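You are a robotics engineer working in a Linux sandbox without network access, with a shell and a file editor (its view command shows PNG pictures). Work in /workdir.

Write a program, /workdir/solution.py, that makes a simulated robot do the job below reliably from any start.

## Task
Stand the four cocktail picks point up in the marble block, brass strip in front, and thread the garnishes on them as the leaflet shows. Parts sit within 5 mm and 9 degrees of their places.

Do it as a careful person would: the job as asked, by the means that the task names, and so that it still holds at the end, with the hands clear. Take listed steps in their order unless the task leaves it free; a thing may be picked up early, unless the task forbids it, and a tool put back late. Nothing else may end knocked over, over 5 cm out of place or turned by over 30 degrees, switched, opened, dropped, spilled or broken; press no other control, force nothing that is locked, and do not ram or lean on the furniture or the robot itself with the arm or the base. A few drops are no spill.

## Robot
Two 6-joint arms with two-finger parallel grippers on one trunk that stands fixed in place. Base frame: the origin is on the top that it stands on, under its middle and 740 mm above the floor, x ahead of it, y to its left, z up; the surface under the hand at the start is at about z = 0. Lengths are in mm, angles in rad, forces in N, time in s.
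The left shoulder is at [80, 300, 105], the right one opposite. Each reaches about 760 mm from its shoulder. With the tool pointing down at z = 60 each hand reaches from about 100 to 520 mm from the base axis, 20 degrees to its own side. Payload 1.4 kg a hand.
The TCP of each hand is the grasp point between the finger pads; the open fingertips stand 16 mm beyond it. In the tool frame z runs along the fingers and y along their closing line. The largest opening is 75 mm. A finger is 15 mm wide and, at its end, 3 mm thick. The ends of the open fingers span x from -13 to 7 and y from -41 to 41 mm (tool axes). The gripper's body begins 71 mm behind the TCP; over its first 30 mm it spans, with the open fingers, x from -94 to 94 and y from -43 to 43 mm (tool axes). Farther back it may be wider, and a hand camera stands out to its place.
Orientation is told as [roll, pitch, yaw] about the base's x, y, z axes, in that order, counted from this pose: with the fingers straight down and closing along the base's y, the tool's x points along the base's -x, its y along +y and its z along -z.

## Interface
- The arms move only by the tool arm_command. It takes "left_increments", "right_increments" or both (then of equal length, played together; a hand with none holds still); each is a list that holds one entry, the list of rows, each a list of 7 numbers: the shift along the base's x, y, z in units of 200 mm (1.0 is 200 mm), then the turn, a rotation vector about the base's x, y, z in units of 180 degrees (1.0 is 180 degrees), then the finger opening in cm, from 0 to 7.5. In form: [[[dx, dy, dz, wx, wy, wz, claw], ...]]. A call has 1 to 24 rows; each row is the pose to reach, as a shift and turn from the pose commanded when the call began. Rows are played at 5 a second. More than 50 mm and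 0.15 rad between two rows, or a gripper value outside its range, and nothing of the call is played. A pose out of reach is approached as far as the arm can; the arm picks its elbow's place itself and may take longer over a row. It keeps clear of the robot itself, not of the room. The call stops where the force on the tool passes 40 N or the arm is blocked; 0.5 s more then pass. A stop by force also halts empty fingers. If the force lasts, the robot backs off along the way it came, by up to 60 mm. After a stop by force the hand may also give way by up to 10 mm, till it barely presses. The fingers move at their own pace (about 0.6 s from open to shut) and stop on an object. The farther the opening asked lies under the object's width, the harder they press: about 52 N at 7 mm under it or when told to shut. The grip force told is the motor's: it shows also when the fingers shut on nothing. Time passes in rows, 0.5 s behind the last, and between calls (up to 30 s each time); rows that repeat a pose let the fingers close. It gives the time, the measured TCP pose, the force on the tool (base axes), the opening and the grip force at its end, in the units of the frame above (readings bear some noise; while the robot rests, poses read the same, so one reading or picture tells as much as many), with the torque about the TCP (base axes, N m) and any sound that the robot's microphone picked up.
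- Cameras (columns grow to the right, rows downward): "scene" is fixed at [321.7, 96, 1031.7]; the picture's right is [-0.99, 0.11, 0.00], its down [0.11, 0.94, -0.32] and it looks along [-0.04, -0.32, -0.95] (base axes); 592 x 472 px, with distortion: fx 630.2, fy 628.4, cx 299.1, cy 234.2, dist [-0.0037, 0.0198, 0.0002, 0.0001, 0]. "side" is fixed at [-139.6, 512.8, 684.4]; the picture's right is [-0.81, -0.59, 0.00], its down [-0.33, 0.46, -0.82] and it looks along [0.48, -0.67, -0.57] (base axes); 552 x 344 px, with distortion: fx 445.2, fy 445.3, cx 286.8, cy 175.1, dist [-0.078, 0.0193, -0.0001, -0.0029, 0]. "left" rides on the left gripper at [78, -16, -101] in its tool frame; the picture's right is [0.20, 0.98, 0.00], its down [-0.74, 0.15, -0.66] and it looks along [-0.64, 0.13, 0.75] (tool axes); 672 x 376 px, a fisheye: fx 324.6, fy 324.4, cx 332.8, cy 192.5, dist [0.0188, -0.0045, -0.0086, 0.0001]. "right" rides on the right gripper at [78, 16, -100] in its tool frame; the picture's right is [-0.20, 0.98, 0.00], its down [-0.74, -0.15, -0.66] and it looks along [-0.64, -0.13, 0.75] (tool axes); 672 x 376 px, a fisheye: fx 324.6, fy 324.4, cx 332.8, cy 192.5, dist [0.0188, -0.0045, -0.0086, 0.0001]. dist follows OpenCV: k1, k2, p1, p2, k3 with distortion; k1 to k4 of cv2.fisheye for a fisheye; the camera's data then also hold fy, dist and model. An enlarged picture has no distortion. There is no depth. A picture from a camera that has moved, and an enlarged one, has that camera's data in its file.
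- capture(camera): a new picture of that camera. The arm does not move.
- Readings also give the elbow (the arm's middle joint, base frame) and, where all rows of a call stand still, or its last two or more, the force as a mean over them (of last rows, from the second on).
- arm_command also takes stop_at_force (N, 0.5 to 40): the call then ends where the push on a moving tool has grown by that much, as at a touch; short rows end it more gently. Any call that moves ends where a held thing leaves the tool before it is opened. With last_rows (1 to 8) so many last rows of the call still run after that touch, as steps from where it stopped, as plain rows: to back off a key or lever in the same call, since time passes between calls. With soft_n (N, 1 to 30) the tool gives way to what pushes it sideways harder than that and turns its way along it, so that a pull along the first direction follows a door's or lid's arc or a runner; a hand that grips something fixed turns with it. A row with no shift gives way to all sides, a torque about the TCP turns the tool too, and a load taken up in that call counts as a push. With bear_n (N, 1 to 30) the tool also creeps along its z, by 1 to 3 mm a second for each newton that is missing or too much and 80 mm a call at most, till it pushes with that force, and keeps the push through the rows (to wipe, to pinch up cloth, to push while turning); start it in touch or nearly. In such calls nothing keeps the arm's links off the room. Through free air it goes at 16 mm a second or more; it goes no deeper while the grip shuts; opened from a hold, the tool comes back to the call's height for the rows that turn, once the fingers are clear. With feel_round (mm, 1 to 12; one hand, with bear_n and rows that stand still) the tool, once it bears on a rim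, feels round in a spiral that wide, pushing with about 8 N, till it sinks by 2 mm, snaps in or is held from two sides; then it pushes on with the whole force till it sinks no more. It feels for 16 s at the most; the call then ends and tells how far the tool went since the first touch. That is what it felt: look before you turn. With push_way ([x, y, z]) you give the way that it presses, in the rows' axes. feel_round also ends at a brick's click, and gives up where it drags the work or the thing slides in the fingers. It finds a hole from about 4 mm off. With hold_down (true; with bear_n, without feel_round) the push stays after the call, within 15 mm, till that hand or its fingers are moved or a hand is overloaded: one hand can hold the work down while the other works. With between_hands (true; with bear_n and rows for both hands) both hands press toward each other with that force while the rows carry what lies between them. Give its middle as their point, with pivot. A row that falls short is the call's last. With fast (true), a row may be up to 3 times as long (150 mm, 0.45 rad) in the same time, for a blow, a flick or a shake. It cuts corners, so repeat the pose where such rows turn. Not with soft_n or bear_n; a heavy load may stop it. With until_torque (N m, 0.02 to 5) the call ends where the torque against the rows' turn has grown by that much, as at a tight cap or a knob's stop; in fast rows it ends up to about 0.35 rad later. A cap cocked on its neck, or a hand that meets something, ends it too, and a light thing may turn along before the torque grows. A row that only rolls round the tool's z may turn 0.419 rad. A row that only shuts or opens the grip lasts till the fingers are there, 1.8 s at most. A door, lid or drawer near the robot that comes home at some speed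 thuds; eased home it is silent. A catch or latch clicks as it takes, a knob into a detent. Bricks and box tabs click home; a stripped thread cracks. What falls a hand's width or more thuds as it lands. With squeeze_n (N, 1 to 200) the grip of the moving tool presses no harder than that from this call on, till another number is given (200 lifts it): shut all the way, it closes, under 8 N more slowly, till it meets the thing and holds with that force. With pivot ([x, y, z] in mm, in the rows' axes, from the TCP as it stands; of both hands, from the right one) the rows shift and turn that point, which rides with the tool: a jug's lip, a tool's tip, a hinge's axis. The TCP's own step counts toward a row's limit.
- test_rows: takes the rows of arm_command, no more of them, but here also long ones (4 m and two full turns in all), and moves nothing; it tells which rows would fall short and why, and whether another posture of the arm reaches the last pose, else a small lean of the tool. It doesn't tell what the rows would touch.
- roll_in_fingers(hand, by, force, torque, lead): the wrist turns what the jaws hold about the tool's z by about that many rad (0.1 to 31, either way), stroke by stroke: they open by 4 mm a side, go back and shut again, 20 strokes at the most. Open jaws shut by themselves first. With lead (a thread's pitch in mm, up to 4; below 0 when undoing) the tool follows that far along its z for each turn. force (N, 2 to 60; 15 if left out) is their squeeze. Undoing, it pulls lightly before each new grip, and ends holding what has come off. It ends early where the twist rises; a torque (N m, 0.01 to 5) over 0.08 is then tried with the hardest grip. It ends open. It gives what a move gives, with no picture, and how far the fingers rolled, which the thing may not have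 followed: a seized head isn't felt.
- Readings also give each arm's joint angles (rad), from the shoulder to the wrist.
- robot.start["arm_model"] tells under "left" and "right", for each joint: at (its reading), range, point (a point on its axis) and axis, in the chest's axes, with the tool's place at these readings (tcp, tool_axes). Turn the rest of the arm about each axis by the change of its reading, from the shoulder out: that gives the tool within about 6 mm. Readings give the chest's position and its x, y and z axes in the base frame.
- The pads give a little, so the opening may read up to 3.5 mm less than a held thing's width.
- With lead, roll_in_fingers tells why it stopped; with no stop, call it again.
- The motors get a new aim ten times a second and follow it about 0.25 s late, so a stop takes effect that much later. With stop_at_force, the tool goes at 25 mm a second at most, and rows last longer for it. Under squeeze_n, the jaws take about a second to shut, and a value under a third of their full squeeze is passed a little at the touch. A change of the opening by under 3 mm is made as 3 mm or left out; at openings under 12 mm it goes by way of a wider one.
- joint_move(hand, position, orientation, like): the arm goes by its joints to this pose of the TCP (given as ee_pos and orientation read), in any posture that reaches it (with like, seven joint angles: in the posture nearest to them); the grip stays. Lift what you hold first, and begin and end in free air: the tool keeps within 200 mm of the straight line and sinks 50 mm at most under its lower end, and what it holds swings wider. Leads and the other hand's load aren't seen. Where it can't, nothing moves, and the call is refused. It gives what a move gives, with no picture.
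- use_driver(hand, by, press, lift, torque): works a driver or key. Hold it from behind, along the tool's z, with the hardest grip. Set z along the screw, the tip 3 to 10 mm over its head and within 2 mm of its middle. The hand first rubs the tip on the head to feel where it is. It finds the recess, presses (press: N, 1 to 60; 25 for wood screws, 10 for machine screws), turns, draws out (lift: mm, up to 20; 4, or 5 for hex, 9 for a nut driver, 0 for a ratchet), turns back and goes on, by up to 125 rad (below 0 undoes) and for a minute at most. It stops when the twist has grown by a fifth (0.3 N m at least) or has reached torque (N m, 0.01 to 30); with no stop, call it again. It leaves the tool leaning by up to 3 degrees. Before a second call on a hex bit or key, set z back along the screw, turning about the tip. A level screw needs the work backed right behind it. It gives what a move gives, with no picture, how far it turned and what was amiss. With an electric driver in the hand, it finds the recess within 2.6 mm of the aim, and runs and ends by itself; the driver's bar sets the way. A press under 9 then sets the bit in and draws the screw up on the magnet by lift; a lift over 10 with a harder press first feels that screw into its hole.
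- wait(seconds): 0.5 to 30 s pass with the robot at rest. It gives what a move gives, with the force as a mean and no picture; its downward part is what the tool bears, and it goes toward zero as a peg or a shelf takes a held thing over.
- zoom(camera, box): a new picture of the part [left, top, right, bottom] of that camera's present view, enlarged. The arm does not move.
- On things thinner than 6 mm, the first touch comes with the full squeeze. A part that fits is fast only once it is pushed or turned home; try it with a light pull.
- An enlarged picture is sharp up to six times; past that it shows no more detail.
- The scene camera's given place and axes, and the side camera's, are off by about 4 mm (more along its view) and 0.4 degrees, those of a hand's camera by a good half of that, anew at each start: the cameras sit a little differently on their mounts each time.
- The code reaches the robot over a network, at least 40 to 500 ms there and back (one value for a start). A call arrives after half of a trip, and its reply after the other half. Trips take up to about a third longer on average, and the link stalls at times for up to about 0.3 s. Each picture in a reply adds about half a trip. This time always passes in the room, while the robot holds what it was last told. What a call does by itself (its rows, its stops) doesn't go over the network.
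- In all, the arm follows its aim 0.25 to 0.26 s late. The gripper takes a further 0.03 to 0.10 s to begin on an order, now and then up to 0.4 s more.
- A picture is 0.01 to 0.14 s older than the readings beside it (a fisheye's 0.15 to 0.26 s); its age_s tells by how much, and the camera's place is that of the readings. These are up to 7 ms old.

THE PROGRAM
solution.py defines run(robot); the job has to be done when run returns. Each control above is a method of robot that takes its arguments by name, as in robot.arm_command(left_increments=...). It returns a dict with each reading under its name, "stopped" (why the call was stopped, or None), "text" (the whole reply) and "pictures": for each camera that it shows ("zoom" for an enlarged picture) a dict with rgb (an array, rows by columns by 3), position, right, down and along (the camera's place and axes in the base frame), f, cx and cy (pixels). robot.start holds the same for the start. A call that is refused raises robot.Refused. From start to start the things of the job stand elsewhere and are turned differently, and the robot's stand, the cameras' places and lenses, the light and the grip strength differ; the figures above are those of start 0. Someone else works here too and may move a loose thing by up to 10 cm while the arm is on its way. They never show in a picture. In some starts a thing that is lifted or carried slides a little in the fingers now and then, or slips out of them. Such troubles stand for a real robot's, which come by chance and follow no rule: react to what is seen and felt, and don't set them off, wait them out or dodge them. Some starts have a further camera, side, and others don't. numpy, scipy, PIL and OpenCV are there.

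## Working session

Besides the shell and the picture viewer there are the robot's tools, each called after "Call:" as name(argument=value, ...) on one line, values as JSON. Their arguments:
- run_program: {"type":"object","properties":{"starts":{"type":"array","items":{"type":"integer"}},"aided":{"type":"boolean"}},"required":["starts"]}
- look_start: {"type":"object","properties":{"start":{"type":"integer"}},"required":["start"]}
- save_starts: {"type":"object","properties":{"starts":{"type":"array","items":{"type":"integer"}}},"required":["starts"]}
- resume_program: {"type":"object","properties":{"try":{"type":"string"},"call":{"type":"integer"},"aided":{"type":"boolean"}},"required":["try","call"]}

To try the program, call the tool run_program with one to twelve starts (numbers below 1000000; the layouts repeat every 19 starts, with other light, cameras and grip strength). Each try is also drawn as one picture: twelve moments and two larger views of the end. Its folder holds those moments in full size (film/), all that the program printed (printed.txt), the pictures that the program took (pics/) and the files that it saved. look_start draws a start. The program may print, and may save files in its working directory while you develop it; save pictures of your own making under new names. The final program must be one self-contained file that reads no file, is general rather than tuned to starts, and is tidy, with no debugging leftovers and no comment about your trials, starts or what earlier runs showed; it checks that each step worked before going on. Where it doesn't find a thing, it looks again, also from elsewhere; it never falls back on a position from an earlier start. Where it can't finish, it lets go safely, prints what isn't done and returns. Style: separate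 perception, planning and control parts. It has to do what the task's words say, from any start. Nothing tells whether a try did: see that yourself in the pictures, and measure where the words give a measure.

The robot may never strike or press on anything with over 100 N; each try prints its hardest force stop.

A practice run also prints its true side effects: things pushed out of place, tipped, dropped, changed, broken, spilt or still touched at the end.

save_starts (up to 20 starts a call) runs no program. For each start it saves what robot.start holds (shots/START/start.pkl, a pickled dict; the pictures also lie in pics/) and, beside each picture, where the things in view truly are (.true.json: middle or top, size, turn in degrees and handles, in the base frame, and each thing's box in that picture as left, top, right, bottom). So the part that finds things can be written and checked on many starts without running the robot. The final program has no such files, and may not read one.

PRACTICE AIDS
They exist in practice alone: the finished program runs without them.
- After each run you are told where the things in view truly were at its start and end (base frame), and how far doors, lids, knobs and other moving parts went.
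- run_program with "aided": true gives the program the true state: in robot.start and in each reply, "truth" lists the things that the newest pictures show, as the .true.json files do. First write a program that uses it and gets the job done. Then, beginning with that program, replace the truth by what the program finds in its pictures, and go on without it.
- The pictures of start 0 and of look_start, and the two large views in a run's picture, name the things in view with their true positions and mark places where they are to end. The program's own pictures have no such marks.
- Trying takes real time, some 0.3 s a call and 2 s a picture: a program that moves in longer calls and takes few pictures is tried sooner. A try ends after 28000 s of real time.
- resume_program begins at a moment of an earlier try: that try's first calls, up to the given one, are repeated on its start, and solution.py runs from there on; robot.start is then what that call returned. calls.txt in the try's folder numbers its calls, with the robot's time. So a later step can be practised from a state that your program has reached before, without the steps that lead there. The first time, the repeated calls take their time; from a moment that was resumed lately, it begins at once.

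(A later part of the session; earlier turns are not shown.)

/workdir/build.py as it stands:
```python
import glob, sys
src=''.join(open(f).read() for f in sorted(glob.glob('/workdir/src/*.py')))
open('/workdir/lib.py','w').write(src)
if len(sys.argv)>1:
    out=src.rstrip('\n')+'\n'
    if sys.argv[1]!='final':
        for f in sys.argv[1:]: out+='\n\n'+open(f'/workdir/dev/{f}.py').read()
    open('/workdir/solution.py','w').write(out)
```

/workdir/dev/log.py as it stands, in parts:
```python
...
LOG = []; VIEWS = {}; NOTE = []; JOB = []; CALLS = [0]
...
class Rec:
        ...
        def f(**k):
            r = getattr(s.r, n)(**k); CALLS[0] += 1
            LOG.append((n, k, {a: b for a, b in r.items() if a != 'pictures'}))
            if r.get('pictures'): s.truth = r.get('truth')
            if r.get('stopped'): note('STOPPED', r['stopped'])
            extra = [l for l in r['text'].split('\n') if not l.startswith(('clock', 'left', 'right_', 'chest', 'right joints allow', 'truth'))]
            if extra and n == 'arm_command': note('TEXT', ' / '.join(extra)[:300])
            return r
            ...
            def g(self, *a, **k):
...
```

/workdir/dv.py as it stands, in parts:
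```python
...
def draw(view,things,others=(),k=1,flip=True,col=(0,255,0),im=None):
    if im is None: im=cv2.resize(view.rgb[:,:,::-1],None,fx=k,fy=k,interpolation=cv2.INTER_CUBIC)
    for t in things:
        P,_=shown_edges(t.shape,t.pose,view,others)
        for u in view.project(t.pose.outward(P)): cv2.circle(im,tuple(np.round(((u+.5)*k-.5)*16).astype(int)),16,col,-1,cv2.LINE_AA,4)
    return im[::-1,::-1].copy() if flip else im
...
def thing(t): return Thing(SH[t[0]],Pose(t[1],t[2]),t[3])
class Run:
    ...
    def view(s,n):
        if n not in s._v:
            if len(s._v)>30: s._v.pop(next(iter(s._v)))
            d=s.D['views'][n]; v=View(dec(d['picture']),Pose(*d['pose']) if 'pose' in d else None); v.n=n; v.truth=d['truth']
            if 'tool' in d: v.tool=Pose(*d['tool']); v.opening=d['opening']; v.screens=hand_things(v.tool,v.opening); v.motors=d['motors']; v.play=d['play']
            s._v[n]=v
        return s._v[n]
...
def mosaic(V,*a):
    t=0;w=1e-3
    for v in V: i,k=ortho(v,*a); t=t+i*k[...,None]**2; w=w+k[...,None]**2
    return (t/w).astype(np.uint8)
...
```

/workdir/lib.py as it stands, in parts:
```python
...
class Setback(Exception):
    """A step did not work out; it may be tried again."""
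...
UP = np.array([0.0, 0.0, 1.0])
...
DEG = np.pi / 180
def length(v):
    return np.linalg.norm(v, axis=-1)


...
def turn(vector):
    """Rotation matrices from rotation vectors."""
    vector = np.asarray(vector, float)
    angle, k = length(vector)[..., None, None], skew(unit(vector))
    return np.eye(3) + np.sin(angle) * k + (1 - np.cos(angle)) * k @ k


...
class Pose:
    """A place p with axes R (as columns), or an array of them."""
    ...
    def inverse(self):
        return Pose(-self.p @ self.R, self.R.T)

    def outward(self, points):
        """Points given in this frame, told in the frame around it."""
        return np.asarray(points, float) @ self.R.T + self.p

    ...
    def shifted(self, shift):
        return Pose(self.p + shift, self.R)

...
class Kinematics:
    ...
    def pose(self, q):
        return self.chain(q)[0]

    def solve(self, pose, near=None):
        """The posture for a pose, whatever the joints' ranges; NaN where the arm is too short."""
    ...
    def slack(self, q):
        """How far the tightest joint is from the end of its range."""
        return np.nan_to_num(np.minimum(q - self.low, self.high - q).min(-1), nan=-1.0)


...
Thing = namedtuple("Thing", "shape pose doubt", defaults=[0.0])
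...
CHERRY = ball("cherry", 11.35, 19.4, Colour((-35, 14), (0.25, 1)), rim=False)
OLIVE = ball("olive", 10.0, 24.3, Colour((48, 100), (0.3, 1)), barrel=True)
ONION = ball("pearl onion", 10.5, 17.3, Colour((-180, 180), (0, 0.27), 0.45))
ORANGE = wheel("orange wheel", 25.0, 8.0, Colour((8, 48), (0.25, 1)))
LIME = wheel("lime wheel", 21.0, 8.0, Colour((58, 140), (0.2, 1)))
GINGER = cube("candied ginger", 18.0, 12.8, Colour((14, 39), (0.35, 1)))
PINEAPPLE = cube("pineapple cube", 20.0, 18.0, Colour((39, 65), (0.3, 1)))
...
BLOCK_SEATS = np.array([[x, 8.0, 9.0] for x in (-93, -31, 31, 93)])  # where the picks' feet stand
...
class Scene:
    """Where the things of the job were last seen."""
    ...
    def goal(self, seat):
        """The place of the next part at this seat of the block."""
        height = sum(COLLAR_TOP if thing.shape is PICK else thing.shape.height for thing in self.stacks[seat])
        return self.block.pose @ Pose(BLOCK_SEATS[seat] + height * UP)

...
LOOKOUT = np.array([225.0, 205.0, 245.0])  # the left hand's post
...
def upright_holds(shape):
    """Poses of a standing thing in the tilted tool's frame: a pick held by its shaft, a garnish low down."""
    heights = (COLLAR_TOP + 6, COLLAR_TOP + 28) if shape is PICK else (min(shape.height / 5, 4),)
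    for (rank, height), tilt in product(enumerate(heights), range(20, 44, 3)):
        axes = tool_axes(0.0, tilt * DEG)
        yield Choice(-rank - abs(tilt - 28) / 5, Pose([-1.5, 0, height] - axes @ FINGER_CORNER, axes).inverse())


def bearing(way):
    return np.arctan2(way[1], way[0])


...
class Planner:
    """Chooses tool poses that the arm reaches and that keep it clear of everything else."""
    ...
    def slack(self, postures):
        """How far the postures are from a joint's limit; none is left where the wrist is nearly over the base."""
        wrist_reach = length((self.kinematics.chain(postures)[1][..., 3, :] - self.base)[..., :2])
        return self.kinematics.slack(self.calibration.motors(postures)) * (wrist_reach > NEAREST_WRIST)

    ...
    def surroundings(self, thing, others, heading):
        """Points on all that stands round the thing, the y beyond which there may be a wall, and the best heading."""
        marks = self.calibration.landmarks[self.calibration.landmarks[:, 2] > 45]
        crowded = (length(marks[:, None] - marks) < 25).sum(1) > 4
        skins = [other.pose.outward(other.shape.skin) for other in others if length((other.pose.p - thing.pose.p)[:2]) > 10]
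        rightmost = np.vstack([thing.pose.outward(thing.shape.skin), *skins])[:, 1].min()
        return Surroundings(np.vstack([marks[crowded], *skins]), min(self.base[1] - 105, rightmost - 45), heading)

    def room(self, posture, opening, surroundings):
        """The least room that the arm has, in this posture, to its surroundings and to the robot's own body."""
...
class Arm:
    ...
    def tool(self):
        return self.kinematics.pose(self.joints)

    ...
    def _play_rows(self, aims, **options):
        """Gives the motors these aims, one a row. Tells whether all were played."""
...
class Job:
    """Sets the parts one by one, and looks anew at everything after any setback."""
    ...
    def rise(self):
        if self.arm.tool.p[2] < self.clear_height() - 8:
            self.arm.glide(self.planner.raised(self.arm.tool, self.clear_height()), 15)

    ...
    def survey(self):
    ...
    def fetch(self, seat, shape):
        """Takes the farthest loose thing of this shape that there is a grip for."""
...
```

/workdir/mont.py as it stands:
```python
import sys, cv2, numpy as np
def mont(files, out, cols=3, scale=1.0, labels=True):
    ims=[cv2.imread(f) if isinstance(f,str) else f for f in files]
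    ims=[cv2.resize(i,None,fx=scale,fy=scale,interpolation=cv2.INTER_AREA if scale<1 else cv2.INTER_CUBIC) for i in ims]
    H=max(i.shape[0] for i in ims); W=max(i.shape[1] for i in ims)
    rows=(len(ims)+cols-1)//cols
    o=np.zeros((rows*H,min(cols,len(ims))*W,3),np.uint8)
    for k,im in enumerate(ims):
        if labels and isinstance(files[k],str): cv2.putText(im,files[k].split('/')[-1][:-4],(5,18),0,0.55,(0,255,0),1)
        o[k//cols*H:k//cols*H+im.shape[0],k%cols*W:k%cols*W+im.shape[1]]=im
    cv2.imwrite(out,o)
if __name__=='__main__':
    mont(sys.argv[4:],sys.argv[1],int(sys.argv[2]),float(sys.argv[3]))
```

```bash
cd /workdir && grep -h -A1 STOPPED runs/018_start34/notes.txt | head -3; cat > dev/probe.py <<'EOF'
def run(robot):
    job = Job(robot); job.post_lookout = lambda: None
    job.survey()
    arm = job.arm; f = arm.fingers; out = []
    S = [('1.5s1', 1.5, 1), ('1.5s3', 1.5, 3), ('2.2s1', 2.2, 1), ('2.2s3', 2.2, 3), ('shuts1', 99, 1)]
    k0 = int(robot.start['pictures']['scene']['rgb'].sum())
    for i, shape in enumerate((CHERRY, CHERRY, CHERRY, CHERRY, OLIVE, OLIVE, ONION, PINEAPPLE, LIME, ORANGE)):
        name, under, sq = S[(k0 + i) % 5]
        def fingers(opening, **k):
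            w = shape.width
            for rep in range(12):
                o0 = arm.opening; f(max(w - under, 0), squeeze_n=sq); a = LOG[-1][2]
                if rep < 2: arm._play_rows([arm.aim] * 4)
                b = LOG[-1][2]
                out.append((shape.name + str(i), name, w, o0, a['right_opening'], a['right_grasp_force'], b['right_opening'], b['right_grasp_force']))
                arm.claw = w + 14; arm._play_rows([arm.aim] * 2)
            raise Setback('p')
        arm.fingers = fingers
        try: job.fetch(1, shape)
        except Setback: NOTE.pop()
    pickle.dump(out, open('grip.pkl', 'wb'))
    job.rise()
Scene.goal = lambda self, seat: self.block.pose @ Pose(BLOCK_SEATS[seat] + 44 * UP)
EOF
python3 build.py probe log
```

```text
278 STOPPED stopped in row 4 (right hand): the held thing left the tool; the commanded pose is now the measured one
278 TEXT stopped in row 4 (right hand): the held thing left the tool; the commanded pose is now the measured one
--
```

Call:
run_program(starts=[101,202,303,404,505,606], aided=true)

```text
start 101: the program ran to its end; ended at 607 s after 344 calls; force stops 0; side effects: gp orange31 broken; gp cherry32 broken; picture: runs/019_start101/film.png
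truly, at the start (base frame, mm): marble pick block middle [406.0, -72.0, 17.0], turned -97.0 degrees; steel cocktail pick middle [238.0, -346.0, 64.0], turned -87.0 degrees; red cherry middle [231.0, -126.0, 14.0], turned -93.0 degrees; orange wheel middle [285.0, -177.0, 8.0], turned -93.0 degrees; red cherry middle [238.0, -16.0, 14.0], turned -93.0 degrees; steel cocktail pick middle [283.0, -344.0, 64.0], turned -87.0 degrees; candied ginger middle [220.0, -182.0, 11.0], turned -93.0 degrees; lime wheel middle [177.0, -67.0, 8.0], turned -93.0 degrees; red cherry middle [170.0, -179.0, 14.0], turned -93.0 degrees; steel cocktail pick middle [328.0, -341.0, 64.0], turned -87.0 degrees; green olive middle [183.0, 45.0, 16.0], turned -93.0 degrees; pearl onion middle [240.0, -71.0, 13.0], turned -93.0 degrees; green olive middle [295.0, -104.0, 16.0], turned -93.0 degrees; steel cocktail pick middle [373.0, -339.0, 64.0], turned -87.0 degrees; pineapple cube middle [233.0, 42.0, 13.0], turned -93.0 degrees; orange wheel middle [298.0, 29.0, 8.0], turned -93.0 degrees
truly, at the end (base frame, mm): marble pick block middle [406.0, -72.0, 17.0], turned -97.0 degrees; steel cocktail pick middle [238.0, -346.0, 64.0], turned -87.0 degrees; red cherry middle [230.0, -124.0, 14.0], turned -91.0 degrees; orange wheel middle [284.0, -176.0, 8.0], turned -94.0 degrees; red cherry middle [238.0, -15.0, 14.0], turned -95.0 degrees; steel cocktail pick middle [283.0, -344.0, 64.0], turned -87.0 degrees; candied ginger middle [218.0, -181.0, 11.0], turned -94.0 degrees; lime wheel middle [178.0, -67.0, 8.0], turned -95.0 degrees; red cherry middle [167.0, -177.0, 14.0], turned -97.0 degrees; steel cocktail pick middle [328.0, -341.0, 64.0], turned -87.0 degrees; green olive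 middle [181.0, 46.0, 16.0], turned -93.0 degrees; pearl onion middle [238.0, -69.0, 13.0], turned -91.0 degrees; green olive middle [293.0, -102.0, 16.0], turned -94.0 degrees; steel cocktail pick middle [373.0, -339.0, 64.0], turned -87.0 degrees; pineapple cube middle [244.0, 15.0, 13.0], turned -92.0 degrees; orange wheel middle [296.0, 30.0, 8.0], turned -93.0 degrees
calls 344 real 930 cpu 28 setbacks ['44 STOPPED stopped in row 4 (right hand): the held thing lef', '47 STOPPED stopped in row 4 (right hand): the held thing lef', '130 STOPPED stopped in row 4 (right hand): the held thing le', '134 STOPPED stopped in row 5 (right hand): the held thing le', '152 STOPPED stopped in row 4 (right hand): the held thing le', '210 STOPPED stopped in row 4 (right hand): the held thing le', '213 STOPPED stopped in row 5 (right hand): the held thing le', '289 STOPPED stopped in row 4 (right hand): the held thing le']

start 202: the program ran to its end; ended at 642 s after 378 calls; force stops 0; side effects: none; picture: runs/019_start202/film.png
truly, at the start (base frame, mm): marble pick block middle [462.0, -127.0, 17.0], turned -84.0 degrees; steel cocktail pick middle [216.0, -337.0, 64.0], turned -92.0 degrees; red cherry middle [253.0, -193.0, 14.0], turned -84.0 degrees; orange wheel middle [314.0, -235.0, 8.0], turned -84.0 degrees; red cherry middle [242.0, -83.0, 14.0], turned -84.0 degrees; steel cocktail pick middle [261.0, -339.0, 64.0], turned -92.0 degrees; candied ginger middle [250.0, -250.0, 11.0], turned -84.0 degrees; lime wheel middle [189.0, -144.0, 8.0], turned -84.0 degrees; red cherry middle [201.0, -255.0, 14.0], turned -84.0 degrees; steel cocktail pick middle [306.0, -341.0, 64.0], turned -92.0 degrees; green olive middle [178.0, -32.0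, 16.0], turned -84.0 degrees; pearl onion middle [252.0, -138.0, 13.0], turned -84.0 degrees; green olive middle [312.0, -162.0, 16.0], turned -84.0 degrees; steel cocktail pick middle [351.0, -342.0, 64.0], turned -92.0 degrees; pineapple cube middle [228.0, -27.0, 13.0], turned -84.0 degrees; orange wheel middle [293.0, -30.0, 8.0], turned -84.0 degrees
truly, at the end (base frame, mm): marble pick block middle [462.0, -127.0, 17.0], turned -84.0 degrees; steel cocktail pick middle [216.0, -337.0, 64.0], turned -92.0 degrees; red cherry middle [253.0, -188.0, 14.0], turned -84.0 degrees; orange wheel middle [315.0, -232.0, 8.0], turned -85.0 degrees; red cherry middle [245.0, -80.0, 14.0], turned -84.0 degrees; steel cocktail pick middle [261.0, -339.0, 64.0], turned -92.0 degrees; candied ginger middle [251.0, -247.0, 11.0], turned -85.0 degrees; lime wheel middle [206.0, -119.0, 8.0], turned -83.0 degrees; red cherry middle [201.0, -252.0, 14.0], turned -86.0 degrees; steel cocktail pick middle [306.0, -341.0, 64.0], turned -92.0 degrees; green olive middle [180.0, -29.0, 16.0], turned -84.0 degrees; pearl onion middle [253.0, -133.0, 13.0], turned -85.0 degrees; green olive middle [312.0, -158.0, 16.0], turned -84.0 degrees; steel cocktail pick middle [351.0, -342.0, 64.0], turned -92.0 degrees; pineapple cube middle [229.0, -25.0, 13.0], turned -84.0 degrees; orange wheel middle [295.0, -26.0, 8.0], turned -83.0 degrees
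calls 378 real 990 cpu 29 setbacks ['148 STOPPED stopped in row 3 (right hand): the held thing le', '153 STOPPED stopped in row 5 (right hand): the held thing le', '165 STOPPED stopped in row 3 (right hand): the held thing le', '169 STOPPED stopped in row 5 (right hand): the held thing le', '177 STOPPED stopped in row 4 (right hand): the held thing le', '279 STOPPED stopped in row 5 (right hand): the held thing le', '352 STOPPED stopped in row 4 (right hand): the held thing le', '362 STOPPED stopped in row 4 (right hand): the held thing le']

start 303: the program ran to its end; ended at 620 s after 363 calls; force stops 0; side effects: none; picture: runs/019_start303/film.png
truly, at the start (base frame, mm): marble pick block middle [450.0, -135.0, 17.0], turned -98.0 degrees; steel cocktail pick middle [167.0, -330.0, 64.0], turned -91.0 degrees; red cherry middle [250.0, -180.0, 14.0], turned -94.0 degrees; orange wheel middle [303.0, -231.0, 8.0], turned -94.0 degrees; red cherry middle [257.0, -70.0, 14.0], turned -94.0 degrees; steel cocktail pick middle [212.0, -330.0, 64.0], turned -91.0 degrees; candied ginger middle [238.0, -236.0, 11.0], turned -94.0 degrees; lime wheel middle [195.0, -121.0, 8.0], turned -94.0 degrees; red cherry middle [188.0, -233.0, 14.0], turned -94.0 degrees; steel cocktail pick middle [257.0, -331.0, 64.0], turned -91.0 degrees; green olive middle [203.0, -9.0, 16.0], turned -94.0 degrees; pearl onion middle [258.0, -125.0, 13.0], turned -94.0 degrees; green olive middle [313.0, -159.0, 16.0], turned -94.0 degrees; steel cocktail pick middle [302.0, -331.0, 64.0], turned -91.0 degrees; pineapple cube middle [252.0, -13.0, 13.0], turned -94.0 degrees; orange wheel middle [317.0, -26.0, 8.0], turned -94.0 degrees
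truly, at the end (base frame, mm): marble pick block middle [450.0, -135.0, 17.0], turned -98.0 degrees; steel cocktail pick middle [167.0, -330.0, 64.0], turned -91.0 degrees; red cherry middle [249.0, -179.0, 14.0], turned -95.0 degrees; orange wheel middle [303.0, -231.0, 8.0], turned -94.0 degrees; red cherry middle [257.0, -70.0, 14.0], turned -94.0 degrees; steel cocktail pick middle [212.0, -330.0, 64.0], turned -91.0 degrees; candied ginger middle [238.0, -236.0, 11.0], turned -94.0 degrees; lime wheel middle [195.0, -121.0, 8.0], turned -94.0 degrees; red cherry middle [189.0, -233.0, 14.0], turned -96.0 degrees; steel cocktail pick middle [257.0, -331.0, 64.0], turned -91.0 degrees; green olive middle [203.0, -9.0, 16.0], turned -96.0 degrees; pearl onion middle [259.0, -125.0, 13.0], turned -93.0 degrees; green olive middle [313.0, -157.0, 16.0], turned -95.0 degrees; steel cocktail pick middle [302.0, -331.0, 64.0], turned -91.0 degrees; pineapple cube middle [254.0, -12.0, 13.0], turned -94.0 degrees; orange wheel middle [317.0, -24.0, 8.0], turned -89.0 degrees
calls 363 real 944 cpu 29 setbacks ['156 STOPPED stopped in row 4 (right hand): the held thing le', '179 STOPPED stopped in row 4 (right hand): the held thing le', '195 STOPPED stopped in row 4 (right hand): the held thing le', '214 STOPPED stopped in row 5 (right hand): the held thing le', '308 STOPPED stopped in row 5 (right hand): the held thing le', '313 STOPPED stopped in row 4 (right hand): the held thing le', '319 STOPPED stopped in row 4 (right hand): the held thing le', '325 STOPPED stopped in row 4 (right hand): the held thing le']

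start 404: the program ran to its end; ended at 730 s after 339 calls; force stops 0; side effects: gp lime11 broken; gp cherry12 broken; gp pineapple30 broken; picture: runs/019_start404/film.png
truly, at the start (base frame, mm): marble pick block middle [460.0, -225.0, 17.0], turned -89.0 degrees; steel cocktail pick middle [288.0, -426.0, 64.0], turned -93.0 degrees; red cherry middle [276.0, -289.0, 14.0], turned -88.0 degrees; orange wheel middle [334.0, -335.0, 8.0], turned -88.0 degrees; red cherry middle [273.0, -179.0, 14.0], turned -88.0 degrees; steel cocktail pick middle [333.0, -429.0, 64.0], turned -93.0 degrees; candied ginger middle [270.0, -346.0, 11.0], turned -88.0 degrees; lime wheel middle [217.0, -236.0, 8.0], turned -88.0 degrees; red cherry middle [220.0, -347.0, 14.0], turned -88.0 degrees; steel cocktail pick middle [378.0, -431.0, 64.0], turned -93.0 degrees; green olive middle [214.0, -124.0, 16.0], turned -88.0 degrees; pearl onion middle [280.0, -234.0, 13.0], turned -88.0 degrees; green olive middle [337.0, -262.0, 16.0], turned -88.0 degrees; steel cocktail pick middle [423.0, -433.0, 64.0], turned -93.0 degrees; pineapple cube middle [264.0, -122.0, 13.0], turned -88.0 degrees; orange wheel middle [329.0, -130.0, 8.0], turned -88.0 degrees
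truly, at the end (base frame, mm): marble pick block middle [460.0, -225.0, 17.0], turned -89.0 degrees; steel cocktail pick middle [288.0, -426.0, 64.0], turned -93.0 degrees; red cherry middle [278.0, -288.0, 14.0], turned -89.0 degrees; orange wheel middle [334.0, -336.0, 8.0], turned -89.0 degrees; red cherry middle [273.0, -178.0, 14.0], turned -88.0 degrees; steel cocktail pick middle [333.0, -429.0, 64.0], turned -93.0 degrees; candied ginger middle [270.0, -346.0, 11.0], turned -89.0 degrees; lime wheel middle [217.0, -234.0, 8.0], turned -86.0 degrees; red cherry middle [221.0, -347.0, 14.0], turned -91.0 degrees; steel cocktail pick middle [378.0, -431.0, 64.0], turned -93.0 degrees; green olive middle [214.0, -123.0, 16.0], turned -88.0 degrees; pearl onion middle [281.0, -233.0, 13.0], turned -91.0 degrees; green olive middle [337.0, -263.0, 16.0], turned -90.0 degrees; steel cocktail pick middle [423.0, -433.0, 64.0], turned -93.0 degrees; pineapple cube middle [263.0, -122.0, 13.0], turned -88.0 degrees; orange wheel middle [329.0, -129.0, 8.0], turned -88.0 degrees
calls 339 real 988 cpu 29 setbacks ['116 STOPPED stopped in row 5 (right hand): the held thing le', '119 STOPPED stopped in row 4 (right hand): the held thing le', '259 STOPPED stopped in row 5 (right hand): the held thing le', '281 STOPPED stopped in row 5 (right hand): the held thing le', '287 STOPPED stopped in row 4 (right hand): the held thing le', '293 STOPPED stopped in row 5 (right hand): the held thing le', '295 STOPPED stopped in row 4 (right hand): the held thing le', '299 STOPPED stopped in row 4 (right hand): the held thing le']

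start 505: the program ran to its end; ended at 680 s after 339 calls; force stops 0; side effects: gp cherry32 broken; picture: runs/019_start505/film.png
truly, at the start (base frame, mm): marble pick block middle [450.0, -169.0, 17.0], turned -94.0 degrees; steel cocktail pick middle [294.0, -360.0, 64.0], turned -88.0 degrees; red cherry middle [277.0, -180.0, 14.0], turned -93.0 degrees; orange wheel middle [331.0, -231.0, 8.0], turned -93.0 degrees; red cherry middle [282.0, -70.0, 14.0], turned -93.0 degrees; steel cocktail pick middle [339.0, -358.0, 64.0], turned -88.0 degrees; candied ginger middle [266.0, -237.0, 11.0], turned -93.0 degrees; lime wheel middle [221.0, -122.0, 8.0], turned -93.0 degrees; red cherry middle [216.0, -234.0, 14.0], turned -93.0 degrees; steel cocktail pick middle [384.0, -357.0, 64.0], turned -88.0 degrees; green olive middle [227.0, -10.0, 16.0], turned -93.0 degrees; pearl onion middle [284.0, -125.0, 13.0], turned -93.0 degrees; green olive middle [340.0, -158.0, 16.0], turned -93.0 degrees; steel cocktail pick middle [429.0, -356.0, 64.0], turned -88.0 degrees; pineapple cube middle [277.0, -13.0, 13.0], turned -93.0 degrees; orange wheel middle [341.0, -25.0, 8.0], turned -93.0 degrees
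truly, at the end (base frame, mm): marble pick block middle [450.0, -169.0, 17.0], turned -94.0 degrees; steel cocktail pick middle [294.0, -360.0, 64.0], turned -88.0 degrees; red cherry middle [276.0, -178.0, 14.0], turned -93.0 degrees; orange wheel middle [330.0, -230.0, 8.0], turned -93.0 degrees; red cherry middle [234.0, -71.0, 14.0], turned -94.0 degrees; steel cocktail pick middle [339.0, -358.0, 64.0], turned -88.0 degrees; candied ginger middle [265.0, -236.0, 11.0], turned -93.0 degrees; lime wheel middle [220.0, -121.0, 8.0], turned -90.0 degrees; red cherry middle [215.0, -233.0, 14.0], turned -92.0 degrees; steel cocktail pick middle [384.0, -357.0, 64.0], turned -88.0 degrees; green olive middle [226.0, -9.0, 16.0], turned -94.0 degrees; pearl onion middle [284.0, -125.0, 13.0], turned -92.0 degrees; green olive middle [338.0, -156.0, 16.0], turned -93.0 degrees; steel cocktail pick middle [429.0, -356.0, 64.0], turned -88.0 degrees; pineapple cube middle [279.0, -10.0, 13.0], turned -93.0 degrees; orange wheel middle [341.0, -22.0, 8.0], turned -90.0 degrees
calls 339 real 1016 cpu 28 setbacks ['120 STOPPED stopped in row 4 (right hand): the held thing le', '122 STOPPED stopped in row 4 (right hand): the held thing le', '149 STOPPED stopped in row 4 (right hand): the held thing le', '170 STOPPED stopped in row 5 (right hand): the held thing le', '188 STOPPED stopped in row 5 (right hand): the held thing le', '194 STOPPED stopped in row 4 (right hand): the held thing le', '219 STOPPED stopped in row 5 (right hand): the held thing le', '221 STOPPED stopped in row 4 (right hand): the held thing le']

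start 606: the program ran to its end; ended at 809 s after 385 calls; force stops 0; side effects: gp cherry00 broken; picture: runs/019_start606/film.png
truly, at the start (base frame, mm): marble pick block middle [437.0, -143.0, 17.0], turned -87.0 degrees; steel cocktail pick middle [311.0, -381.0, 64.0], turned -84.0 degrees; red cherry middle [256.0, -181.0, 14.0], turned -95.0 degrees; orange wheel middle [308.0, -234.0, 8.0], turned -95.0 degrees; red cherry middle [266.0, -72.0, 14.0], turned -95.0 degrees; steel cocktail pick middle [356.0, -377.0, 64.0], turned -84.0 degrees; candied ginger middle [242.0, -237.0, 11.0], turned -95.0 degrees; lime wheel middle [203.0, -121.0, 8.0], turned -95.0 degrees; red cherry middle [193.0, -233.0, 14.0], turned -95.0 degrees; steel cocktail pick middle [401.0, -372.0, 64.0], turned -84.0 degrees; green olive middle [214.0, -10.0, 16.0], turned -95.0 degrees; pearl onion middle [266.0, -127.0, 13.0], turned -95.0 degrees; green olive middle [320.0, -162.0, 16.0], turned -95.0 degrees; steel cocktail pick middle [445.0, -367.0, 64.0], turned -84.0 degrees; pineapple cube middle [264.0, -14.0, 13.0], turned -95.0 degrees; orange wheel middle [327.0, -29.0, 8.0], turned -95.0 degrees
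truly, at the end (base frame, mm): marble pick block middle [437.0, -143.0, 17.0], turned -87.0 degrees; steel cocktail pick middle [311.0, -381.0, 64.0], turned -84.0 degrees; red cherry middle [259.0, -178.0, 14.0], turned -97.0 degrees; orange wheel middle [309.0, -233.0, 8.0], turned -97.0 degrees; red cherry middle [272.0, -68.0, 14.0], turned -97.0 degrees; steel cocktail pick middle [356.0, -377.0, 64.0], turned -84.0 degrees; candied ginger middle [243.0, -234.0, 11.0], turned -97.0 degrees; lime wheel middle [211.0, -117.0, 8.0], turned -98.0 degrees; red cherry middle [192.0, -227.0, 14.0], turned -99.0 degrees; steel cocktail pick middle [401.0, -372.0, 64.0], turned -84.0 degrees; green olive middle [222.0, -5.0, 16.0], turned -99.0 degrees; pearl onion middle [269.0, -123.0, 13.0], turned -96.0 degrees; green olive middle [322.0, -160.0, 16.0], turned -98.0 degrees; steel cocktail pick middle [445.0, -367.0, 64.0], turned -84.0 degrees; pineapple cube middle [271.0, -11.0, 13.0], turned -98.0 degrees; orange wheel middle [326.0, -18.0, 8.0], turned -93.0 degrees
calls 385 real 1335 cpu 28 setbacks ['55 STOPPED stopped in row 4 (right hand): the held thing lef', '115 STOPPED stopped in row 5 (right hand): the held thing le', '120 STOPPED stopped in row 5 (right hand): the held thing le', '124 STOPPED stopped in row 4 (right hand): the held thing le', '128 STOPPED stopped in row 5 (right hand): the held thing le', '186 STOPPED stopped in row 5 (right hand): the held thing le', '196 STOPPED stopped in row 4 (right hand): the held thing le', '200 STOPPED stopped in row 4 (right hand): the held thing le']
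```

```bash
cd /workdir; cat > t36.py <<'EOF'
import pickle,glob,sys,numpy as np
A={}
for f in sorted(glob.glob(f'runs/{sys.argv[1]}*/grip.pkl')):
    for sh,nm,w,o0,o1,f1,o2,f2 in pickle.load(open(f,'rb')): A.setdefault((nm,sh[:4],f[14:17]+sh[-1]),[]).append((w-o1,f1,w-o2,f2))
for k in sorted(A):
    a=np.array(A[k]); print(*k,f'd {a[:,2].min():.1f} {np.median(a[:,2]):.1f} {a[:,2].max():.1f} F {a[:,3].min()} {np.median(a[:,3]):.1f} {a[:,[1,3]].max()} first {a[0,0]:.1f}/{a[0,1]}>{a[0,2]:.1f}/{a[0,3]}')
EOF
python3 t36.py 019
```

```text
1.5s1 cher 1012 d 1.1 1.4 1.6 F 1.5 2.5 4.1 first 1.1/2.0>1.1/2.4
1.5s1 cher 2022 d 0.9 1.6 2.1 F 0.0 0.7 2.1 first 1.3/0.1>1.3/0.4
1.5s1 cher 3033 d 1.2 1.4 1.7 F 1.6 2.4 4.2 first 1.2/2.0>1.2/2.1
1.5s1 cher 5053 d 0.8 1.2 1.4 F 2.4 4.2 5.5 first 1.1/4.6>1.1/3.6
1.5s1 lime 3038 d 1.2 1.6 1.9 F 1.3 2.0 2.9 first 1.7/1.8>1.7/2.3
1.5s1 lime 5058 d 0.9 1.2 3.0 F 0.0 0.0 3.5 first 3.0/3.5>3.0/3.4
1.5s1 oliv 4045 d 1.0 1.7 2.7 F 0.0 1.0 5.1 first 1.0/0.0>1.0/0.0
1.5s1 oliv 6064 d 1.0 1.4 1.9 F 0.6 2.5 5.4 first 1.9/5.2>1.9/5.4
1.5s1 oran 6069 d 1.0 1.4 3.3 F 0.0 0.1 1.4 first 2.2/1.4>2.2/1.2
1.5s1 pine 2027 d 1.1 2.2 4.5 F 0.0 0.3 46.6 first 4.2/46.6>4.5/45.8
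1.5s3 cher 1013 d 1.1 1.5 2.4 F 0.7 2.8 8.0 first 1.4/2.7>1.4/2.4
1.5s3 cher 2023 d 1.1 1.5 2.8 F 2.0 3.8 11.0 first 2.1/6.6>2.1/6.7
1.5s3 cher 4041 d 0.6 1.6 2.3 F 0.0 0.3 1.7 first 0.9/0.0>0.9/0.0
1.5s3 cher 6060 d 1.3 1.6 2.4 F 0.8 1.6 4.8 first 1.7/1.9>1.7/2.9
1.5s3 lime 1018 d 1.2 2.5 2.7 F 2.0 4.5 5.0 first 1.2/2.1>1.2/2.0
1.5s3 lime 2028 d 0.8 2.0 3.1 F 0.0 0.1 3.3 first 0.8/1.8>0.8/2.2
1.5s3 oliv 3034 d 0.5 1.6 2.4 F 0.1 3.0 7.4 first 0.5/0.0>0.5/0.1
1.5s3 oliv 5054 d 1.1 1.7 2.3 F 1.5 2.8 8.4 first 2.0/5.8>2.0/5.4
1.5s3 oliv 6065 d 0.5 1.4 2.1 F 0.0 0.3 1.9 first 1.4/0.4>1.4/0.3
1.5s3 oran 3039 d 0.6 1.1 1.6 F 0.0 0.0 0.4 first 1.6/0.4>1.6/0.3
1.5s3 oran 5059 d 0.8 1.7 2.0 F 0.0 0.1 0.7 first 2.0/0.5>2.0/0.7
1.5s3 pear 4046 d 1.1 1.3 1.3 F 2.6 6.0 6.9 first 1.3/6.4>1.3/6.9
2.2s1 cher 3030 d 1.4 1.7 2.5 F 0.9 2.2 5.7 first 2.5/5.4>2.5/5.7
2.2s1 cher 4042 d 0.6 1.3 1.8 F 0.6 2.7 3.8 first 1.3/2.2>1.3/2.6
2.2s1 cher 5050 d 1.1 2.0 2.0 F 0.0 0.1 2.6 first 1.1/0.6>1.1/0.6
2.2s1 cher 6061 d 0.5 1.2 1.4 F 2.0 4.0 5.4 first 1.3/4.9>1.3/4.3
2.2s1 oliv 1014 d 1.3 1.8 2.3 F 1.7 3.8 7.0 first 2.3/6.6>2.3/7.0
2.2s1 oliv 2024 d 0.9 1.4 2.2 F 0.5 2.9 5.4 first 2.2/5.4>2.2/5.4
2.2s1 oliv 3035 d 1.5 2.2 3.4 F 0.4 3.0 10.9 first 1.5/0.4>1.5/0.4
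2.2s1 oliv 5055 d 1.7 2.2 3.8 F 0.7 1.4 9.9 first 3.2/6.1>3.2/5.9
2.2s1 oran 1019 d 1.4 1.6 3.7 F 0.0 0.1 2.5 first 1.4/1.6>1.4/1.1
2.2s1 oran 2029 d 1.7 2.7 3.8 F 0.1 1.6 3.6 first 2.1/0.5>2.1/0.8
2.2s1 pear 6066 d 1.2 2.3 2.6 F 0.1 30.1 52.2 first 2.6/51.4>2.6/51.4
2.2s1 pine 4047 d 0.8 2.0 2.0 F 0.1 0.2 6.3 first 0.8/4.6>0.8/4.8
2.2s3 cher 1010 d 1.4 2.4 2.4 F 0.0 0.1 7.4 first 2.4/7.4>2.4/7.2
2.2s3 cher 2020 d 1.3 1.9 3.6 F 0.0 0.8 6.5 first 3.2/5.0>3.2/4.9
2.2s3 cher 3031 d 0.7 1.2 1.4 F 2.6 4.2 5.9 first 1.4/5.9>1.4/5.5
2.2s3 cher 4043 d 1.1 1.1 4.2 F 0.0 0.1 12.3 first 3.3/12.3>3.3/12.2
2.2s3 cher 6062 d 1.7 2.1 3.7 F 0.0 2.9 11.8 first 1.7/3.4>1.7/2.8
2.2s3 lime 4048 d 1.2 2.9 4.1 F 0.0 5.2 10.0 first 4.1/10.0>4.1/9.7
2.2s3 oliv 1015 d 1.8 3.0 3.6 F 1.5 7.2 12.7 first 3.1/9.0>3.1/8.3
2.2s3 oliv 2025 d 1.7 3.0 3.2 F 0.9 6.2 8.6 first 1.9/1.7>1.9/2.1
2.2s3 pear 3036 d 0.7 1.0 1.1 F 1.4 5.0 6.8 first 1.0/5.2>1.0/6.1
2.2s3 pear 5056 d 1.5 2.4 2.7 F 2.6 27.4 55.7 first 1.8/6.2>1.8/6.2
2.2s3 pine 6067 d 0.2 0.5 0.6 F 2.0 5.2 6.3 first 0.6/5.6>0.6/5.7
shuts1 cher 1011 d 0.3 0.9 1.4 F 1.2 3.2 4.9 first 1.1/3.5>1.1/3.4
shuts1 cher 2021 d 0.9 1.3 1.7 F 0.5 1.5 3.6 first 1.7/3.5>1.7/3.6
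shuts1 cher 3032 d 1.2 1.5 2.1 F 1.9 3.2 5.5 first 1.3/2.3>1.3/2.7
shuts1 cher 5052 d 1.7 2.0 3.2 F 0.4 1.1 6.2 first 2.9/5.3>2.9/5.1
shuts1 cher 6063 d 1.1 1.4 1.6 F 2.2 3.3 4.3 first 1.1/2.8>1.1/2.5
shuts1 lime 6068 d -10.6 2.9 5.2 F 0.3 1.5 5.7 first 0.6/1.5>0.6/0.9
shuts1 oliv 4044 d 0.3 1.3 1.5 F 0.8 3.5 5.1 first 0.3/1.0>0.3/0.8
shuts1 oran 4049 d 0.8 1.5 2.0 F 0.5 2.0 3.0 first 2.0/2.7>2.0/2.8
shuts1 pear 1016 d 0.7 1.2 1.5 F 1.0 5.9 6.6 first 1.2/5.9>1.2/5.8
shuts1 pear 2026 d 1.7 1.9 2.3 F 0.9 2.0 6.1 first 2.1/4.7>2.1/4.5
shuts1 pine 3037 d 0.1 0.5 0.6 F 1.9 5.0 5.6 first 0.3/3.4>0.3/3.5
shuts1 pine 5057 d 0.2 0.5 0.5 F 2.9 5.2 6.2 first 0.5/2.9>0.5/4.0
```

```bash
cd /workdir
for d in runs/019*; do echo $d $(grep -B2 "fingers (0,)" $d/notes.txt | grep -c STOPPED) of $(grep -c STOPPED $d/notes.txt); grep "fingers (0,)" $d/notes.txt | awk '{printf "%s/%s ", $(NF-1), $NF} END {print ""}'; grep "fit measure" $d/notes.txt | grep -E " 0\.[0-4][0-9] \[" | sed 's/  */ /g'; done; grep -B8 -A1 SETBACK runs/017_start34/notes.txt | sed 's/  */ /g'; grep -B9 -m1 SETBACK runs/017_start28/notes.txt | sed 's/  */ /g'
```

```text
runs/019_start101 0 of 10
21.6/3.5 21.3/3.9 21.3/4.9 21.8/3.1 22.1/1.9 21.6/3.4 21.3/4.6 21.8/3.0 22.1/2.1 22.4/1.2 21.8/3.4 22.1/1.8 19.8/5.9 19.8/6.0 19.8/5.9 19.8/5.9 19.8/6.6 19.8/6.3 19.8/5.8 19.8/5.8 20.0/2.5 20.3/1.0 19.5/6.0 19.5/6.1 
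270 fit measure pineapple cube 0.25 [230.7 45.1 0.1] d [-1.8 5.3 -1.3] lean [ 0. -0.]
runs/019_start202 0 of 8
21.0/3.5 21.4/2.0 21.6/1.3 21.0/3.0 21.4/1.1 21.6/1.1 21.8/0.5 21.8/0.8 21.2/2.4 21.6/1.8 21.0/3.1 21.4/1.2 18.9/4.7 18.7/5.4 19.1/1.5 19.3/1.4 18.7/5.8 19.1/2.0 18.7/5.9 19.1/2.1 19.3/0.9 18.7/6.1 19.1/1.9 19.3/1.3 
runs/019_start303 0 of 9
21.4/2.3 21.1/4.1 20.8/5.5 21.3/3.0 21.1/3.8 21.5/2.5 21.2/3.5 21.0/4.2 20.6/4.8 21.2/2.6 21.5/1.9 21.1/2.9 19.7/3.4 19.5/5.1 19.5/5.2 19.4/5.6 19.5/4.7 19.5/4.7 19.4/4.9 19.4/5.2 19.5/5.0 19.4/5.1 19.4/5.4 19.9/1.9 
runs/019_start404 0 of 8
19.7/1.0 18.5/4.2 19.0/3.1 18.5/4.1 19.0/2.6 18.7/4.0 18.5/5.1 18.7/2.4 18.5/4.0 19.0/2.5 18.7/3.9 19.0/2.1 48.0/2.7 48.5/2.1 48.0/2.7 48.5/2.3 48.7/1.6 48.0/2.7 48.5/1.6 48.7/1.9 48.2/3.0 49.2/0.5 48.5/1.6 49.0/2.1 
40 fit measure cherry 0.14 [ 323.1 -201.2 5.1] d [-0.6 1.8 -0.4] lean [ 0. -0.]
runs/019_start505 0 of 11
19.8/5.3 21.0/1.1 21.0/0.4 19.5/5.6 21.0/0.7 21.0/0.8 19.5/6.2 19.5/5.6 20.7/0.7 21.0/0.6 19.5/5.2 20.7/0.8 19.5/2.9 19.5/6.2 19.5/5.3 19.5/5.0 19.5/6.0 19.5/5.1 19.5/5.0 19.8/2.9 19.5/5.6 19.5/5.7 19.5/5.3 19.5/5.4 
73 fit measure cherry 0.05 [288.7 -73.7 0.4] d [-1.7 -0.3 -0.8] lean [-0. -0.]
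runs/019_start606 0 of 14
21.6/2.8 21.3/3.3 21.1/4.3 21.6/3.1 21.3/3.3 21.1/3.9 21.6/2.4 21.3/3.4 21.1/4.1 21.6/2.2 21.1/3.2 21.1/4.0 41.4/1.5 38.6/5.2 38.2/4.2 50.2/0.3 49.4/0.6 52.6/1.2 41.9/0.8 39.5/1.4 36.8/5.6 38.2/2.3 38.4/2.5 38.7/1.7 
464 fit measure pick 0.72 [ 477.1 -209.7 4.1] d [-0.1 -0.1 -0.1] lean [0.3 0.3]
469 settle 5 True [ 477.4 -209.5 71.6] err [-0.1 -0.2 -0.1] F [-2.6, -1.0, -1.3] op 20.5
470 fingers (np.float64(34.7),) {} -> 34.3 0.0
471 fit measure cherry 0.80 [ 477.5 -209.4 69.4] d [0.1 0.1 0.8] lean [ 0.1 -0.2]
471 == TAKE olive [ 220.4 -125.2 3.4] tilt 29 heading 45
472 glide 1 True [ 475.9 -210.1 149. ] err [-0. 0.5 1.2] F [-3.4, -0.7, -2.9] op 34.3
473 travel 1 None [ 219.3 -126.3 52.4] err [-2.5 1.1 -1.4] F [0.3, -1.8, 0.8] op 34.3
474 fit measure olive 0.14 [ 216.9 -124. 2.6] d [-1.6 3.3 -0.8] lean [-0. 0.]
474 SETBACK the olive is not seen where it should be
475 glide 1 True [ 216.8 -127.3 148.9] err [-0.6 0.5 -2.4] F [0.1, -0.9, -1.4] op 34.3
186 == TAKE candied ginger [ 213.9 -192.5 4.5] tilt 20 heading 11
187 glide 1 True [418.4 37.9 149.1] err [-0.1 -0.2 0.5] F [-3.3, -5.1, -2.9] op 34.7
188 travel 1 None [ 212.4 -192.7 52.1] err [-2. -0.9 -0.9] F [0.6, 0.7, 1.2] op 30.8
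189 fit measure candied ginger 0.93 [ 214.9 -191.2 4.7] d [1.3 1.1 0.1] lean [ 0. -0.]
190 glide 1 True [ 213.4 -191.5 11.2] err [-0.5 -0.7 -0. ] F [0.4, 0.0, 1.2] op 30.8
191 fit measure candied ginger 0.87 [ 215. -191.3 5.5] d [ 0.1 -0.2 0.8] lean [0. 0.]
194 settle 3 True [ 213.5 -191.6 8.1] err [ 0.4 -0.4 -0.2] F [-1.0, 0.0, -1.5] op 30.8
195 fingers (0,) {'squeeze_n': 4} -> 17.4 5.7
196 glide 1 True [ 215. -191.3 33.5] err [ 0.8 0.3 -0.5] F [-0.4, -0.5, -1.7] op 17.4
196 SETBACK no way to set the candied ginger as it is held
```

```bash
cd /workdir && cat > t37.py <<'EOF'
from dv import *
def trayframe(r):
    F=[(o['after'],o['support']) for k,o in r.fits if k['by']=='find' and max(k['views'])<45 and o['support']>.5]
    O=[a[1] for a,s in F if a[0]=='orange wheel']; O=sorted([O[0],[o for o in O if length(o-O[0])>100][0]],key=lambda p:p[1]); d=O[0]-O[1]
    z=np.mean([a[1][2] for a,s in F if 'wheel' in a[0]])-4
    return Pose([*((O[0]+O[1])/2)[:2],z],turn(bearing(d)*UP))@Pose([0,-55,0])
if __name__=='__main__':
    ims=[]
    for n in ('017_start101','014_start3'):
        r=Run(n); V=r.survey(); T=trayframe(r)
        ims.append(mosaic(V,T.outward([-170,115,9]),T.R[:,0]*.4,-T.R[:,1]*.4,850,575))
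    r=Run('017_start101')
    for k,o in r.fits:
        if o['after'][0] in('lime wheel','orange wheel') and k['by']=='measured' and o['after'][1][2]<20 and len(ims)<4 and r.view(k['views'][0]).tool.p[2]>45: ims.append(draw(r.view(k['views'][0]),[])[:575])
    mont(ims,'v/a.png',2,1)
EOF
python3 t37.py; cat > t38.py <<'EOF'
from dv import *
r=Run('017_start28'); P=Planner(r.C)
k,o=[(k,o) for k,o in r.fits if k['views']==[191]][0]; others=[thing(x) for x in k['others']]; B=others[0]; goal=B.pose@Pose(BLOCK_SEATS[1]+44*UP)
S=P.surroundings(Thing(GINGER,goal),others,0); g=thing(o['after']); S0=P.surroundings(g,others,0)
for m,hold in upright_holds(GINGER):
    tl=goal@Pose([0,0,0],turn(np.pi/2*UP))@hold.inverse(); q=r.K.solve(tl.shifted([0*UP,102*UP])); q0=r.K.solve((g.pose@hold.inverse()).shifted([0*UP,28*UP]))
    print(round(tl.yaw/DEG),P.slack(q),[round(P.room(x,32,S),1) for x in q],P.slack(q0),[round(P.room(x,32,S0),1) for x in q0],q[1])
EOF
python3 t38.py
```

```text
-6 [0.53 0.04] [np.float64(15.0), np.float64(15.0)] [0.5  0.59] [np.float64(15.0), np.float64(15.0)] [0.69 0.7  0.66 1.53 1.82 0.78]
-6 [0.6  0.14] [np.float64(15.0), np.float64(15.0)] [0.46 0.56] [np.float64(12.7), np.float64(7.9)] [0.71 0.63 0.8  1.44 1.86 0.78]
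-6 [0.66 0.22] [np.float64(15.0), np.float64(15.0)] [0.42 0.52] [np.float64(2.1), np.float64(-2.6)] [0.73 0.57 0.91 1.35 1.9  0.79]
-6 [0.72 0.29] [np.float64(15.0), np.float64(15.0)] [0.39 0.49] [np.float64(-9.1), np.float64(-13.5)] [0.74 0.52 1.   1.28 1.94 0.79]
-6 [0.78 0.37] [np.float64(15.0), np.float64(15.0)] [0.35 0.45] [np.float64(-20.7), np.float64(-24.8)] [0.76 0.47 1.09 1.21 1.99 0.79]
-6 [0.84 0.44] [np.float64(15.0), np.float64(15.0)] [0.31 0.42] [np.float64(-32.7), np.float64(-36.5)] [0.78 0.43 1.17 1.14 2.03 0.79]
-6 [0.91 0.5 ] [np.float64(15.0), np.float64(15.0)] [0.28 0.38] [np.float64(-45.0), np.float64(-48.5)] [0.8  0.39 1.24 1.07 2.08 0.79]
-6 [0.97 0.57] [np.float64(15.0), np.float64(15.0)] [0.24 0.35] [np.float64(-57.5), np.float64(-60.7)] [0.82 0.35 1.32 1.   2.12 0.79]
```

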